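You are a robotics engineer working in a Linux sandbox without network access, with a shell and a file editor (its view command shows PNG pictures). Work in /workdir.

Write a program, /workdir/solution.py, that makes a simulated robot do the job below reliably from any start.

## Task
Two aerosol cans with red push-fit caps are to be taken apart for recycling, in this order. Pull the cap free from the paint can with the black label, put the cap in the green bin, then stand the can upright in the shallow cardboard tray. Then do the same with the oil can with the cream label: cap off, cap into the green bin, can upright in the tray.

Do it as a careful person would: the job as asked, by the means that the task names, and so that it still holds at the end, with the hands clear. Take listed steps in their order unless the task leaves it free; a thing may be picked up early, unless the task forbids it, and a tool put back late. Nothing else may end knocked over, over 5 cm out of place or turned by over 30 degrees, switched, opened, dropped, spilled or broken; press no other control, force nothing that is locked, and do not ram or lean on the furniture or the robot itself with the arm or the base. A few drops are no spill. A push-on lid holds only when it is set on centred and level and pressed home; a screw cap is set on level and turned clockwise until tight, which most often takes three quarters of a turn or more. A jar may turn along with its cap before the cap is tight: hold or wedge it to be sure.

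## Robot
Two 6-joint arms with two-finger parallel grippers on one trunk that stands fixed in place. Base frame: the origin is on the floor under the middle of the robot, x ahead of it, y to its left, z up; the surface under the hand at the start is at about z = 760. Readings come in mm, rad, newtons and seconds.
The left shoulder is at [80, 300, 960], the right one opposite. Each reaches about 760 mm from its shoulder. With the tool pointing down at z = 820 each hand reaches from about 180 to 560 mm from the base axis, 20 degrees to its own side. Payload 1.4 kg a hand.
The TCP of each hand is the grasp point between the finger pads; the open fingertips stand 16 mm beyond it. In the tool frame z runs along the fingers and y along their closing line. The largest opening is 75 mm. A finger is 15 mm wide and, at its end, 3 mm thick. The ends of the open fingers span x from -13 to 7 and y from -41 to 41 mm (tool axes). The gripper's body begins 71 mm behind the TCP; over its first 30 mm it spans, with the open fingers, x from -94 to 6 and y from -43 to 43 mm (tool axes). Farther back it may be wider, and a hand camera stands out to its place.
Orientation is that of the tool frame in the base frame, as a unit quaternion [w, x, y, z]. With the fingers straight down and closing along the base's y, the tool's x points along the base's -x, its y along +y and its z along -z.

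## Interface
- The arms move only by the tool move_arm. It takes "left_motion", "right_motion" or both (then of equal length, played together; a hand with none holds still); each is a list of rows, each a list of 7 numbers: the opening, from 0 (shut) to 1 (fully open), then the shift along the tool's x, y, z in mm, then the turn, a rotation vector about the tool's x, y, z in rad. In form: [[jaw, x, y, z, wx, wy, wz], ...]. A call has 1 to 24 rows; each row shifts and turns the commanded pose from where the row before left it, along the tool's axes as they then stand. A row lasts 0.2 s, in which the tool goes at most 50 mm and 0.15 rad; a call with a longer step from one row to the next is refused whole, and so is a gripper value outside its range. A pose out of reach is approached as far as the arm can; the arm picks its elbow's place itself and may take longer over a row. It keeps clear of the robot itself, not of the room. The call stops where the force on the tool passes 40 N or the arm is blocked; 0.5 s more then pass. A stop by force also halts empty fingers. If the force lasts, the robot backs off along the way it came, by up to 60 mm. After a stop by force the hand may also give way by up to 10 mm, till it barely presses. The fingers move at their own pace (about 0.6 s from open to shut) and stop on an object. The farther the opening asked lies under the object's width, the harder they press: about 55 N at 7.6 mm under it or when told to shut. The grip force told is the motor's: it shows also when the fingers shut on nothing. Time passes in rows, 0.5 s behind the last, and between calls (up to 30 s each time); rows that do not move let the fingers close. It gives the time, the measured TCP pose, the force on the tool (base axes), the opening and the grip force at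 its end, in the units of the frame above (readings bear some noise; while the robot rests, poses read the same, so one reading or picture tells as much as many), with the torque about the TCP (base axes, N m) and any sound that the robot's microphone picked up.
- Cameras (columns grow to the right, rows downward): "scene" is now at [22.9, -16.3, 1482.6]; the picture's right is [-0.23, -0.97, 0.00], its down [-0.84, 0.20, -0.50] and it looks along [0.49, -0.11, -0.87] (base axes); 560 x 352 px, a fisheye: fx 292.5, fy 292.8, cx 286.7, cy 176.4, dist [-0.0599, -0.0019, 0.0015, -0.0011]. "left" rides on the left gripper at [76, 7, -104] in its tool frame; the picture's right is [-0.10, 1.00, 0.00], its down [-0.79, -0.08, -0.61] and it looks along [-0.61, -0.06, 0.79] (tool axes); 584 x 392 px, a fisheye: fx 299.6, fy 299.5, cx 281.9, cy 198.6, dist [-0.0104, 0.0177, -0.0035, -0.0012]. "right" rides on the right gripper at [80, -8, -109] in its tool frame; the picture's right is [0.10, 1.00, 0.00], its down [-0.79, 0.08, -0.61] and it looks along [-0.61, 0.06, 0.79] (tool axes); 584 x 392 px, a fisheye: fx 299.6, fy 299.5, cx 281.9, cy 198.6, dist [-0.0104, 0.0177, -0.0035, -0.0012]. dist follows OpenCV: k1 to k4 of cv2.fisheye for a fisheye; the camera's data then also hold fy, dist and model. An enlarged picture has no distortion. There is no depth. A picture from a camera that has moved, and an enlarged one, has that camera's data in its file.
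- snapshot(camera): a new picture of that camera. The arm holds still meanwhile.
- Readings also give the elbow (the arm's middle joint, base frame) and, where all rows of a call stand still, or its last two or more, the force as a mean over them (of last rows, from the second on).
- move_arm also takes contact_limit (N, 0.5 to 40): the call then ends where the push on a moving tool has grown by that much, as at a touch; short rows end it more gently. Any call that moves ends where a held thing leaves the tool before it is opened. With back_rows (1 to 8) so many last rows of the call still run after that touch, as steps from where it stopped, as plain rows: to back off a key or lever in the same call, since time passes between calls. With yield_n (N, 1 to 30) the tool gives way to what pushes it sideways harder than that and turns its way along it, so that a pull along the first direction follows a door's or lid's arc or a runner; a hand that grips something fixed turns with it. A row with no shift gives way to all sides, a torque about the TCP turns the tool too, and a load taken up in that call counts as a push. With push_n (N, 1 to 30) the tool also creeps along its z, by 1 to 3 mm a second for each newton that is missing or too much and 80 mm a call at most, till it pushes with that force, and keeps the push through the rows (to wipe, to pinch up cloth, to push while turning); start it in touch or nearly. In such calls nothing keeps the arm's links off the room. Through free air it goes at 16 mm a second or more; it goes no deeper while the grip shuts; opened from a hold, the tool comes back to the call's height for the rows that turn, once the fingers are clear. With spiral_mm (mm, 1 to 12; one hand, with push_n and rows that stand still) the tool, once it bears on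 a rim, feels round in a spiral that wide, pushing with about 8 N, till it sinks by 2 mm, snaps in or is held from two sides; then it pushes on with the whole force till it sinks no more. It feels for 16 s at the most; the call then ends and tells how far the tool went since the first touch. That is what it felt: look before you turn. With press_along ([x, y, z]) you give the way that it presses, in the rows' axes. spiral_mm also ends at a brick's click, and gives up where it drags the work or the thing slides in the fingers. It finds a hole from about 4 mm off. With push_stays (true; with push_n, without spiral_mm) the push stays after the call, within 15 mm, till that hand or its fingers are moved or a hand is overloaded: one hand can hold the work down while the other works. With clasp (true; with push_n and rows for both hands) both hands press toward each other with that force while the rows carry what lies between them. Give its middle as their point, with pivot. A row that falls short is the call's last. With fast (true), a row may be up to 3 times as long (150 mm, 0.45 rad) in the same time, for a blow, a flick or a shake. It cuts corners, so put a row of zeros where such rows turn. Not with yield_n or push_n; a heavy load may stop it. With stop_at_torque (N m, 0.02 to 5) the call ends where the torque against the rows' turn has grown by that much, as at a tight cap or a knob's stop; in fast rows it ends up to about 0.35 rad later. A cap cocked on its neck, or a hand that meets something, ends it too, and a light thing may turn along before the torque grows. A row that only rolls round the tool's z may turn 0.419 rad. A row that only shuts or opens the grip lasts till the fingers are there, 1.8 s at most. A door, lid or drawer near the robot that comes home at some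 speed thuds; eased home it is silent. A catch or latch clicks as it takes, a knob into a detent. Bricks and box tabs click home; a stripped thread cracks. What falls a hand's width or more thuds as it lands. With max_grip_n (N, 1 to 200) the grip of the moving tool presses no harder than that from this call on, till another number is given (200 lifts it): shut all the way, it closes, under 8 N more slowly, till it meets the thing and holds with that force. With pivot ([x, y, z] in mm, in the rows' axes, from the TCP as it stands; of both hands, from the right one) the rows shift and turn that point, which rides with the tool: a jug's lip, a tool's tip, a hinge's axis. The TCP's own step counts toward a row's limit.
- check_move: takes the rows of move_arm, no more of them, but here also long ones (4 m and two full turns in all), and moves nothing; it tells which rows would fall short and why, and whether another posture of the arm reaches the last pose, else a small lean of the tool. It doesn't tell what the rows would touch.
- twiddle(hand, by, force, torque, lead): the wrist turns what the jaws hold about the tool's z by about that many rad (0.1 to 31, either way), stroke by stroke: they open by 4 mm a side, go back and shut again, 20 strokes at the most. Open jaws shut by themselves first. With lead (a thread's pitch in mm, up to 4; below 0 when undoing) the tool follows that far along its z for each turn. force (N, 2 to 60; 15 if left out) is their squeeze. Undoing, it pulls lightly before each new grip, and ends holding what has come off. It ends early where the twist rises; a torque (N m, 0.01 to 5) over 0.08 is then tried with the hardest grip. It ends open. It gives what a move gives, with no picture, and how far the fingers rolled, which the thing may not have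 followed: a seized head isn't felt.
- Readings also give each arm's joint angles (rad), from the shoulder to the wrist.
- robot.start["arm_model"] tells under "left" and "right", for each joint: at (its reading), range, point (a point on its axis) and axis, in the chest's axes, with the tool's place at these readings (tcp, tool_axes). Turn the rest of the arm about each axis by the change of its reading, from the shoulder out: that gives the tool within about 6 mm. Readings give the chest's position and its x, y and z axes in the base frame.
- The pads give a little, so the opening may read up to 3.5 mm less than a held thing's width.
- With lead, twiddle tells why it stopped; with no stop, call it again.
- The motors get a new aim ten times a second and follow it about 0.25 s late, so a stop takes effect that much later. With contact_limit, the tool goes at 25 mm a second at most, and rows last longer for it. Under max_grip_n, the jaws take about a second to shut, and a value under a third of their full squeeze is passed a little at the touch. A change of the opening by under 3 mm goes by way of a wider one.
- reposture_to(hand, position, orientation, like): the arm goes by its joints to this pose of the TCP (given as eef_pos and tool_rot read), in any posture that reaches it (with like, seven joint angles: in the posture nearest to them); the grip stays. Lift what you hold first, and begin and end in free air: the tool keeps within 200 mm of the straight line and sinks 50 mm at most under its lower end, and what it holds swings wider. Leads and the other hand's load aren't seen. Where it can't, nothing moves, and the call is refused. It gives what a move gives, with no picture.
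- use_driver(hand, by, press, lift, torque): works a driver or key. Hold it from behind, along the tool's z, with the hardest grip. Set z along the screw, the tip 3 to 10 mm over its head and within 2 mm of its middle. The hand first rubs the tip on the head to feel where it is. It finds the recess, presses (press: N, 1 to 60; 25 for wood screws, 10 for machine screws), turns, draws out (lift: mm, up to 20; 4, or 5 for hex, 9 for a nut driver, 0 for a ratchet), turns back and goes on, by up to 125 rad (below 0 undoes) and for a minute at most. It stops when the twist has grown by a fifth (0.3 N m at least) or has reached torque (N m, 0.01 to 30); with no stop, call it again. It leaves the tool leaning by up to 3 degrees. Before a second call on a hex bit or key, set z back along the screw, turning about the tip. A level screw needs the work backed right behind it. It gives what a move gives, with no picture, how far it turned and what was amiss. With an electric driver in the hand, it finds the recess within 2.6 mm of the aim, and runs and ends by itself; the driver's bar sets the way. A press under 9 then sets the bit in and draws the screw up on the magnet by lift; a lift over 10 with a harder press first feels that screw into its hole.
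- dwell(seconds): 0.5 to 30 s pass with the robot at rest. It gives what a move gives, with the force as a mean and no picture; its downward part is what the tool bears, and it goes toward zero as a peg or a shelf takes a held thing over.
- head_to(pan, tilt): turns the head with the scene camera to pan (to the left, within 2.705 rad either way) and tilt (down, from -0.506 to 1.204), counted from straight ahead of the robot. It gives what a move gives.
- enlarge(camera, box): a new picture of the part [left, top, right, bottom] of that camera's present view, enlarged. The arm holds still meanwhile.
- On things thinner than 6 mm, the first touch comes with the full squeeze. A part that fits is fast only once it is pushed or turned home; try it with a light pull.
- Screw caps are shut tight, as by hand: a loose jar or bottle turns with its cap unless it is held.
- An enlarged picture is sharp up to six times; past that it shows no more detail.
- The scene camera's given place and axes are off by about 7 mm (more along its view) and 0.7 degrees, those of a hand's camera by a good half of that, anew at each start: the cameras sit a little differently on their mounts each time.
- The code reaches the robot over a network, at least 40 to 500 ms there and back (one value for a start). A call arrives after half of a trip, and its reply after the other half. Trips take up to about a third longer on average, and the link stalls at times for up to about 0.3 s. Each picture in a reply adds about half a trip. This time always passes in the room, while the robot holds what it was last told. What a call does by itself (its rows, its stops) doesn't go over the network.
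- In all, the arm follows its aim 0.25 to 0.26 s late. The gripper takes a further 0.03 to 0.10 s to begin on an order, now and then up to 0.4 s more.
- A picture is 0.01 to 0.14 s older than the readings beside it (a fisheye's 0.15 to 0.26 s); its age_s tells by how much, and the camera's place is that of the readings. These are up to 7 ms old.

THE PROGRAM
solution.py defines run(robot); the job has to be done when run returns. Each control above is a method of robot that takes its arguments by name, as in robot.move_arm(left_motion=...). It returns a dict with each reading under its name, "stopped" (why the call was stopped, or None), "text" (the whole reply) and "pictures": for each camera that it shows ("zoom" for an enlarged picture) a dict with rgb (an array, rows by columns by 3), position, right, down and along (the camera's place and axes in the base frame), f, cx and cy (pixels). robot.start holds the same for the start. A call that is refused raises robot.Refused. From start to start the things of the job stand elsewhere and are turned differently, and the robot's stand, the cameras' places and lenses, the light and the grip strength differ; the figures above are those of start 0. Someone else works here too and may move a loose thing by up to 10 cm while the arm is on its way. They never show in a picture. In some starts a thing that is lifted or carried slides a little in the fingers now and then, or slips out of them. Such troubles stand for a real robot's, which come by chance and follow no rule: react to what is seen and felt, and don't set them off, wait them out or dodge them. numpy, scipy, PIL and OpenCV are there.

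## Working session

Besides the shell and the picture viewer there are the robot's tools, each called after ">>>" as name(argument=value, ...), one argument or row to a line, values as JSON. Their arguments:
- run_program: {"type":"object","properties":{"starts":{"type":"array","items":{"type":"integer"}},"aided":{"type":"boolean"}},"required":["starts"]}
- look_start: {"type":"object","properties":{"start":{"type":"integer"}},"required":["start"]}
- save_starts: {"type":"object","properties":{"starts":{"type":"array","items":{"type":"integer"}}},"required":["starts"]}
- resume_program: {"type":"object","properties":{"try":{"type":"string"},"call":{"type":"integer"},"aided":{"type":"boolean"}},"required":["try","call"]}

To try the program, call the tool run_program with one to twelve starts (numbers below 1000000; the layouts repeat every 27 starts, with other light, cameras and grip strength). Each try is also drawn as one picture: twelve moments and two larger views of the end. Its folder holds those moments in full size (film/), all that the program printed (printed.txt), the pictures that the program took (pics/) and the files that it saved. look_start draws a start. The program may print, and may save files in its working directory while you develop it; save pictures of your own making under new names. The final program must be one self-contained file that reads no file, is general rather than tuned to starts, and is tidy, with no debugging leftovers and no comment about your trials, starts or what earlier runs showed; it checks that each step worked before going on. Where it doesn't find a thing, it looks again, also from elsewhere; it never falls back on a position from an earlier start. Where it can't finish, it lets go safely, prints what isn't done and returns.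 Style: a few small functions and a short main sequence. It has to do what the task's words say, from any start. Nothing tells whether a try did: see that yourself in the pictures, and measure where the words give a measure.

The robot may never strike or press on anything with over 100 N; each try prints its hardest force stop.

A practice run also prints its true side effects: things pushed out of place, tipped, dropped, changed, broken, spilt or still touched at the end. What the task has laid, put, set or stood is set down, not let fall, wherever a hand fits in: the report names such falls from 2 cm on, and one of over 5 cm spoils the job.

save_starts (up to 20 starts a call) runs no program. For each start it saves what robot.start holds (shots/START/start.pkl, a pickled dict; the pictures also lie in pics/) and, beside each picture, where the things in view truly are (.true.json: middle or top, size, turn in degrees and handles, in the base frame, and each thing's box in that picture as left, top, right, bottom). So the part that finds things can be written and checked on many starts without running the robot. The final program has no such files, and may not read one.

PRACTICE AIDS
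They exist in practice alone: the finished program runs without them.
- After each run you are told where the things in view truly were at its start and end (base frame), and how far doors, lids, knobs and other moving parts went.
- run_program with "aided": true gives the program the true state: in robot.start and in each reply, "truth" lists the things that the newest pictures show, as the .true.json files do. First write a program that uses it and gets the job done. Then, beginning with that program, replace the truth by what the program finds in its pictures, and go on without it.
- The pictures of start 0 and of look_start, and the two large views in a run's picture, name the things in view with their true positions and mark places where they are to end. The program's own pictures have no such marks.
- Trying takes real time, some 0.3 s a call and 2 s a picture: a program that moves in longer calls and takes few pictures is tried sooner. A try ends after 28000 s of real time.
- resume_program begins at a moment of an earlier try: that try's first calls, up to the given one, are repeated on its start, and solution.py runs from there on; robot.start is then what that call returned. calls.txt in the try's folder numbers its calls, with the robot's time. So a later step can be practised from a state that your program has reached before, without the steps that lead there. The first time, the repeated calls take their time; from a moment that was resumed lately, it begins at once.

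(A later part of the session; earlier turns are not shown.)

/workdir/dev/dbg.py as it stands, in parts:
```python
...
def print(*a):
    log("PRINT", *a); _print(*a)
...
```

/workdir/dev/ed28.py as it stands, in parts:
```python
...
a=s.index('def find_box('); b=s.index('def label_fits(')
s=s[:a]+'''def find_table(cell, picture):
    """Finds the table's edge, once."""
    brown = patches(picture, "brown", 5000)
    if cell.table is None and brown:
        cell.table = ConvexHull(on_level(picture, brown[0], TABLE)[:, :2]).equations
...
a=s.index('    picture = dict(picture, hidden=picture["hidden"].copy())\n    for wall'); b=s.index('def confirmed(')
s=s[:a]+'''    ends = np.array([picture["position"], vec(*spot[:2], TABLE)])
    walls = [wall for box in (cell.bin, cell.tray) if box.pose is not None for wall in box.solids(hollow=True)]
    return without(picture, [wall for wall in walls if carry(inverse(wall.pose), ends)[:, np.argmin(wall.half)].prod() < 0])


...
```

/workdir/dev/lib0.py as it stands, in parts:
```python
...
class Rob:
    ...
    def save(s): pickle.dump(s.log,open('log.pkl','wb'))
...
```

```bash
cd /workdir; python3 - <<'E'
import glob
from PIL import Image, ImageDraw
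ds=sorted(glob.glob('runs/061_*')+glob.glob('runs/062_*'))
ims=[]
for d in ds:
    f=sorted(glob.glob(d+'/film/*.png'))[-1]
    im=Image.open(f).convert('RGB')
    print(d,f,im.size)
    im=im.resize((500,int(500*im.size[1]/im.size[0])))
    ImageDraw.Draw(im).text((5,5),d.split('/')[-1],fill=(255,255,0))
    ims.append(im)
w,h=ims[0].size
S=Image.new('RGB',(4*w,4*h))
for i,im in enumerate(ims): S.paste(im,((i%4)*w,(i//4)*h))
S.save('pics/a.png')
E
for d in runs/061_* runs/062_*; do echo == $d; cat $d/printed.txt | tail -8; cmp $d/solution.py solution.py; done
```

```text
runs/061_start16221 runs/061_start16221/film/11_437s.png (640, 400)
runs/061_start16222 runs/061_start16222/film/11_468s.png (640, 400)
runs/061_start16223 runs/061_start16223/film/11_435s.png (640, 400)
runs/061_start16224 runs/061_start16224/film/11_487s.png (640, 400)
runs/061_start16225 runs/061_start16225/film/11_454s.png (640, 400)
runs/061_start16226 runs/061_start16226/film/11_446s.png (640, 400)
runs/061_start24300 runs/061_start24300/film/11_436s.png (640, 400)
runs/061_start24303 runs/061_start24303/film/11_456s.png (640, 400)
runs/061_start24304 runs/061_start24304/film/11_454s.png (640, 400)
runs/061_start24305 runs/061_start24305/film/11_492s.png (640, 400)
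runs/061_start24307 runs/061_start24307/film/11_443s.png (640, 400)
runs/061_start24309 runs/061_start24309/film/11_471s.png (640, 400)
runs/062_start24311 runs/062_start24311/film/11_451s.png (640, 400)
runs/062_start24313 runs/062_start24313/film/11_434s.png (640, 400)
runs/062_start24315 runs/062_start24315/film/11_459s.png (640, 400)
== runs/061_start16221
Both caps are in the bin and both cans stand in the tray.
== runs/061_start16222
Both caps are in the bin and both cans stand in the tray.
== runs/061_start16223
Both caps are in the bin and both cans stand in the tray.
== runs/061_start16224
the paint can slipped out of the right hand
the paint can has parted from its cap
Both caps are in the bin and both cans stand in the tray.
== runs/061_start16225
Both caps are in the bin and both cans stand in the tray.
== runs/061_start16226
Both caps are in the bin and both cans stand in the tray.
== runs/061_start24300
Both caps are in the bin and both cans stand in the tray.
== runs/061_start24303
Both caps are in the bin and both cans stand in the tray.
== runs/061_start24304
Both caps are in the bin and both cans stand in the tray.
== runs/061_start24305
Both caps are in the bin and both cans stand in the tray.
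== runs/061_start24307
Both caps are in the bin and both cans stand in the tray.
== runs/061_start24309
Both caps are in the bin and both cans stand in the tray.
== runs/062_start24311
Both caps are in the bin and both cans stand in the tray.
== runs/062_start24313
the paint can slipped out of the right hand
the left arm stopped: stopped in row 1 (right hand): the held thing left the tool; the commanded pose is now the measured one
the paint can has parted from its cap
Both caps are in the bin and both cans stand in the tray.
== runs/062_start24315
Both caps are in the bin and both cans stand in the tray.
```

View /workdir/pics/a.png

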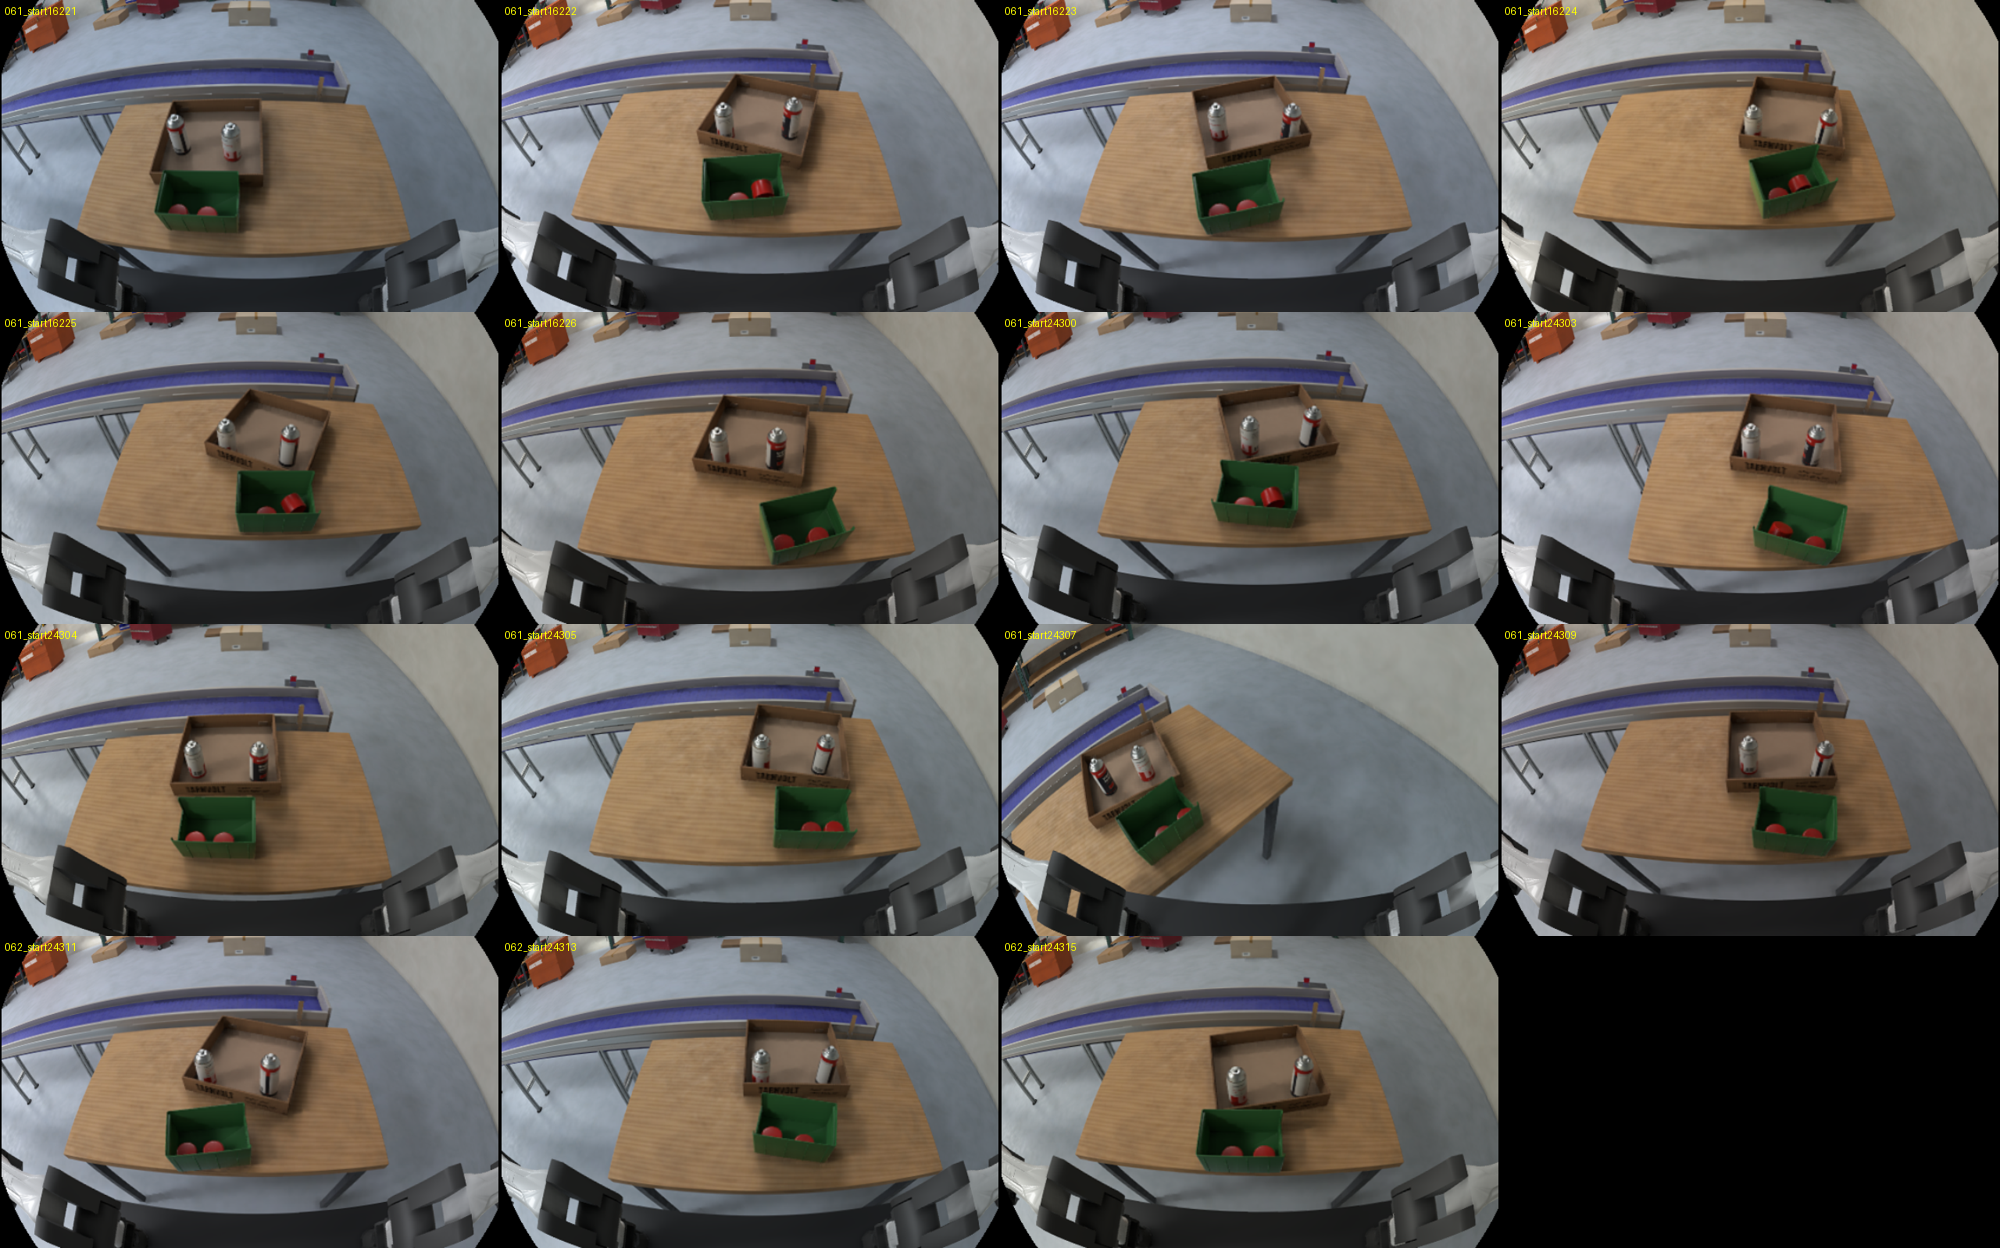

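View /workdir/runs/061_start16224/film.png

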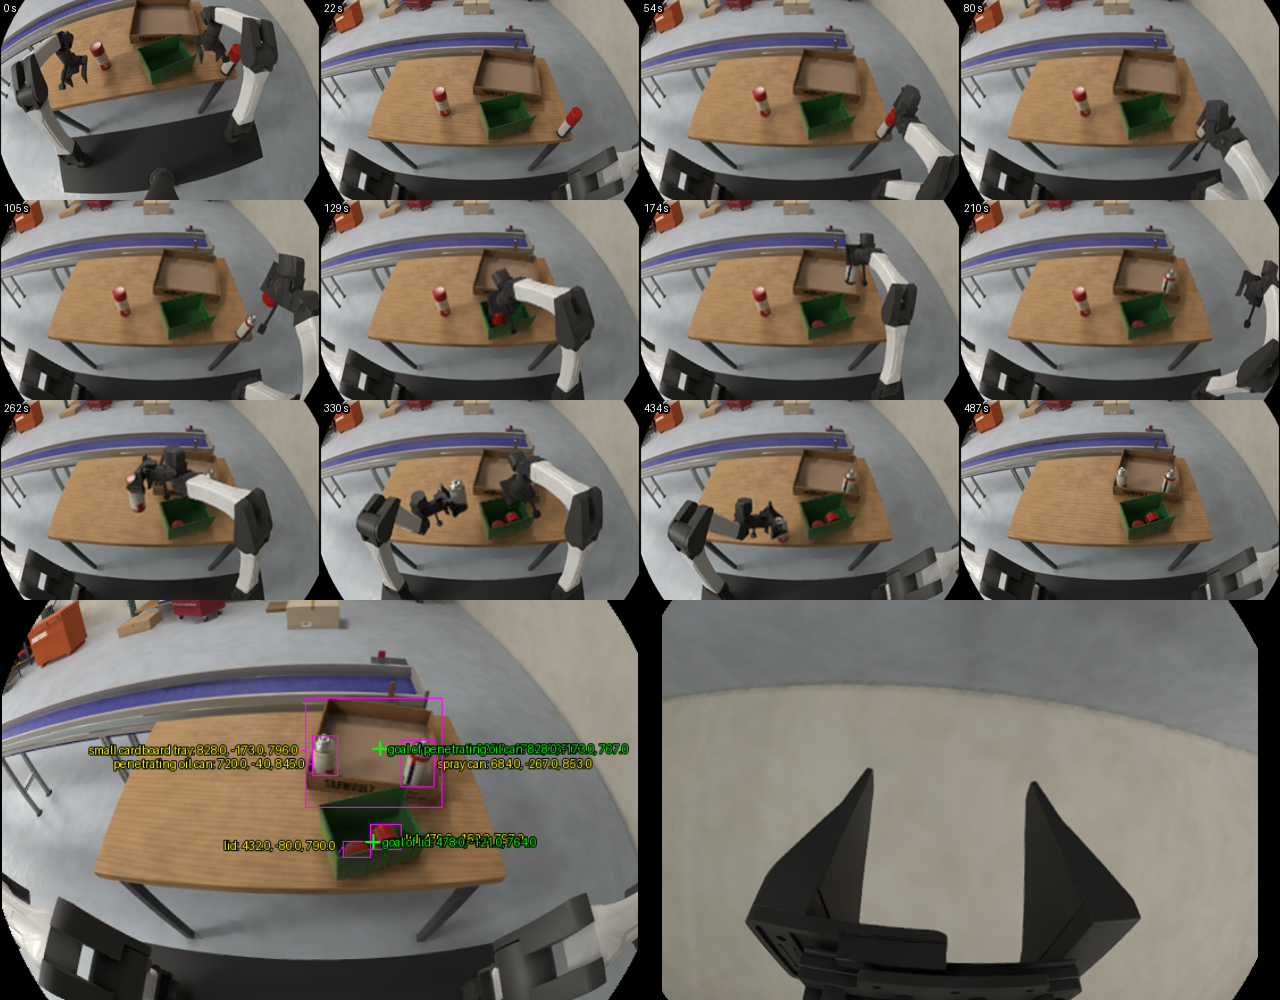

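View /workdir/runs/062_start24313/film.png

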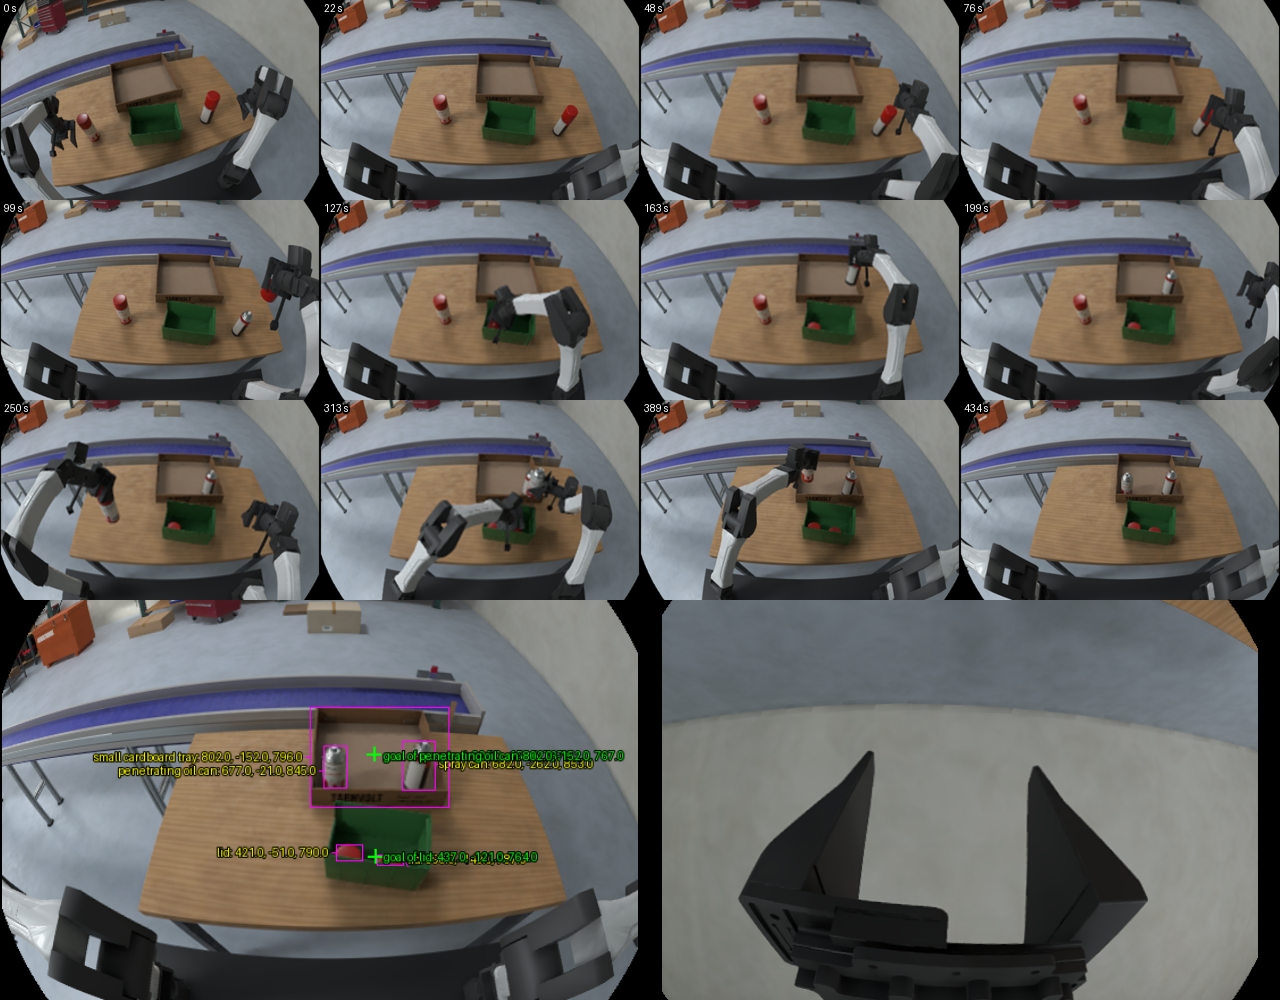

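```bash
cd /workdir; for d in runs/061_start16224 runs/062_start24313; do echo == $d; grep -n -i -B6 -A8 "left the tool" $d/calls.txt | cut -c1-220 | head -70; done; grep -n "parted from its cap" -B25 -A25 solution.py
```

```text
== runs/061_start16224
== runs/062_start24313
1209-def grasp(arm, thing, tool, grip):
1210-    """Comes up to a thing, corrects the aim by the hand's camera and takes hold."""
1211-    arm.travel(tool @ shift(z=-STAND_OFF))
1212-    pose = sight(arm, thing, tool @ inverse(grip), grip, WIDE_DOUBT)
1213-    drift = (pose @ grip - tool)[:2, 3] * (not arm.cell.carriers(thing))
1214-    if norm(drift) > 38 + 4 * arm.cell.setbacks:
1215-        raise Trouble(f"the {thing.name} is not where it seemed to be")
1216-    for _ in range(3):
1217-        arm.settle(pose @ grip @ shift(z=-45), within=(5, 2, 5))
1218-        pose = sight(arm, thing, pose, grip, NARROW_DOUBT)
1219-        if np.all(abs(inverse(arm.tool) @ pose @ grip @ shift(z=-45))[:3, 3] < [10, 5, 9]):
1220-            break
1221-    arm.settle(pose @ grip @ shift(z=-22), within=(5, 1.2, 5))
1222-    arm.settle(pose @ grip)
1223-    if norm((pose @ grip - arm.tool)[:3, 3]) > 13:
1224-        arm.cell.recentre(drift)
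1225-        raise Trouble(f"the {arm.hand} hand can't get to the {thing.name}")
1226-    arm.take(thing, grip)
1227-
1228-
1229-def weigh(cell, arm):
1230-    """Checks that a can which one hand holds by its cap does hang from that."""
1231-    for can, cap in cell.jobs:
1232-        if cell.carriers(can) == [arm] and arm.grip[2, 3] > can.rim and arm.too_light():
1233-            arm.keep_cap(cap)
1234:            raise Trouble(f"the {can.name} has parted from its cap")
1235-
1236-
1237-def bin_ease(cell, arm):
1238-    """How well an arm reaches into the bin, from 0 to 1."""
1239-    cap = cell.jobs[0][1]
1240-    return np.clip(plan_bin(cell, arm, replace(cap), shift(z=cap.height / 2) @ aim(0, 0.7))[1] / 0.25, 0, 1)
1241-
1242-
1243-def tray_ease(cell, arm, can):
1244-    """For each way to grip a bare can, how well an arm then reaches into the tray, from 0 to 1."""
1245-    return np.clip(plan_tray(cell, arm, can, grips(replace(can, kind="bare", pose=np.eye(4))))[1] / 0.6, 0, 1)
1246-
1247-
1248-def onward_ease(cell, arm, thing):
1249-    """For each way to grip a thing, how well an arm can then do what is to be done with it. A
1250-    fallen can is best gripped so that it can be stood up at once, or else squarely in the middle.
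1251-    The flattest grips on a cap are for a can that stands too far out for the others."""
1252-    ways = grips(thing)
1253-    if thing.kind == "cap":
1254-        return np.full(len(ways), bin_ease(cell, arm))
1255-    if not thing.upright():
1256-        return 2 * np.eye(len(ways))[0] + 2 - 2 * abs(ways[:, 2, 2]) - abs(ways[:, 2, 3] / thing.rim - 0.6)
1257-    if thing.kind == "bare":
1258-        return tray_ease(cell, arm, thing)
1259-    meetings = np.array([plan_meeting(cell, arm, thing, way, FOOT_GRIP)[0] for way in ways])
```

```bash
cd /workdir; python3 -m py_compile solution.py && echo compiles; grep -nE "^(import|from) " solution.py; echo "--- file/truth/debug use:"; grep -nE "\bopen\(|pickle|np\.load|imread|imwrite|\.save\(|truth|DEBUG|TODO|environ" solution.py; echo "--- comments on trials:"; grep -niE "start [0-9]|trial|earlier run|tuned" solution.py; echo "--- main:"; sed -n '/^def run/,$p' solution.py; for d in runs/060_*; do echo $d $(grep -c slipped $d/printed.txt) $(tail -1 $d/printed.txt); done
```

```text
compiles
12:from dataclasses import dataclass, replace
13:from functools import partial
15:import cv2
16:import numpy as np
17:from scipy.spatial import ConvexHull
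18:from scipy.spatial.transform import Rotation, Slerp
--- file/truth/debug use:
--- comments on trials:
--- main:
def run(robot):
    cell = Cell(robot)
    for _ in range(12):
        try:
            take_stock(cell)
            if not cell.unfinished():
                return print("Both caps are in the bin and both cans stand in the tray.")
            recycle(cell, *cell.unfinished()[0])
        except Trouble as trouble:
            print(trouble)
            cell.setbacks += 1
    return give_up(cell)
runs/060_start16201 0 Both caps are in the bin and both cans stand in the tray.
runs/060_start16202 0 Both caps are in the bin and both cans stand in the tray.
runs/060_start16206 0 Both caps are in the bin and both cans stand in the tray.
runs/060_start16208 0 Both caps are in the bin and both cans stand in the tray.
runs/060_start16210 0 Both caps are in the bin and both cans stand in the tray.
runs/060_start16212 0 Both caps are in the bin and both cans stand in the tray.
runs/060_start16214 1 Both caps are in the bin and both cans stand in the tray.
runs/060_start16216 0 Both caps are in the bin and both cans stand in the tray.
runs/060_start16217 0 Both caps are in the bin and both cans stand in the tray.
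runs/060_start16218 0 Both caps are in the bin and both cans stand in the tray.
runs/060_start16219 1 Both caps are in the bin and both cans stand in the tray.
runs/060_start16220 0 Both caps are in the bin and both cans stand in the tray.
```

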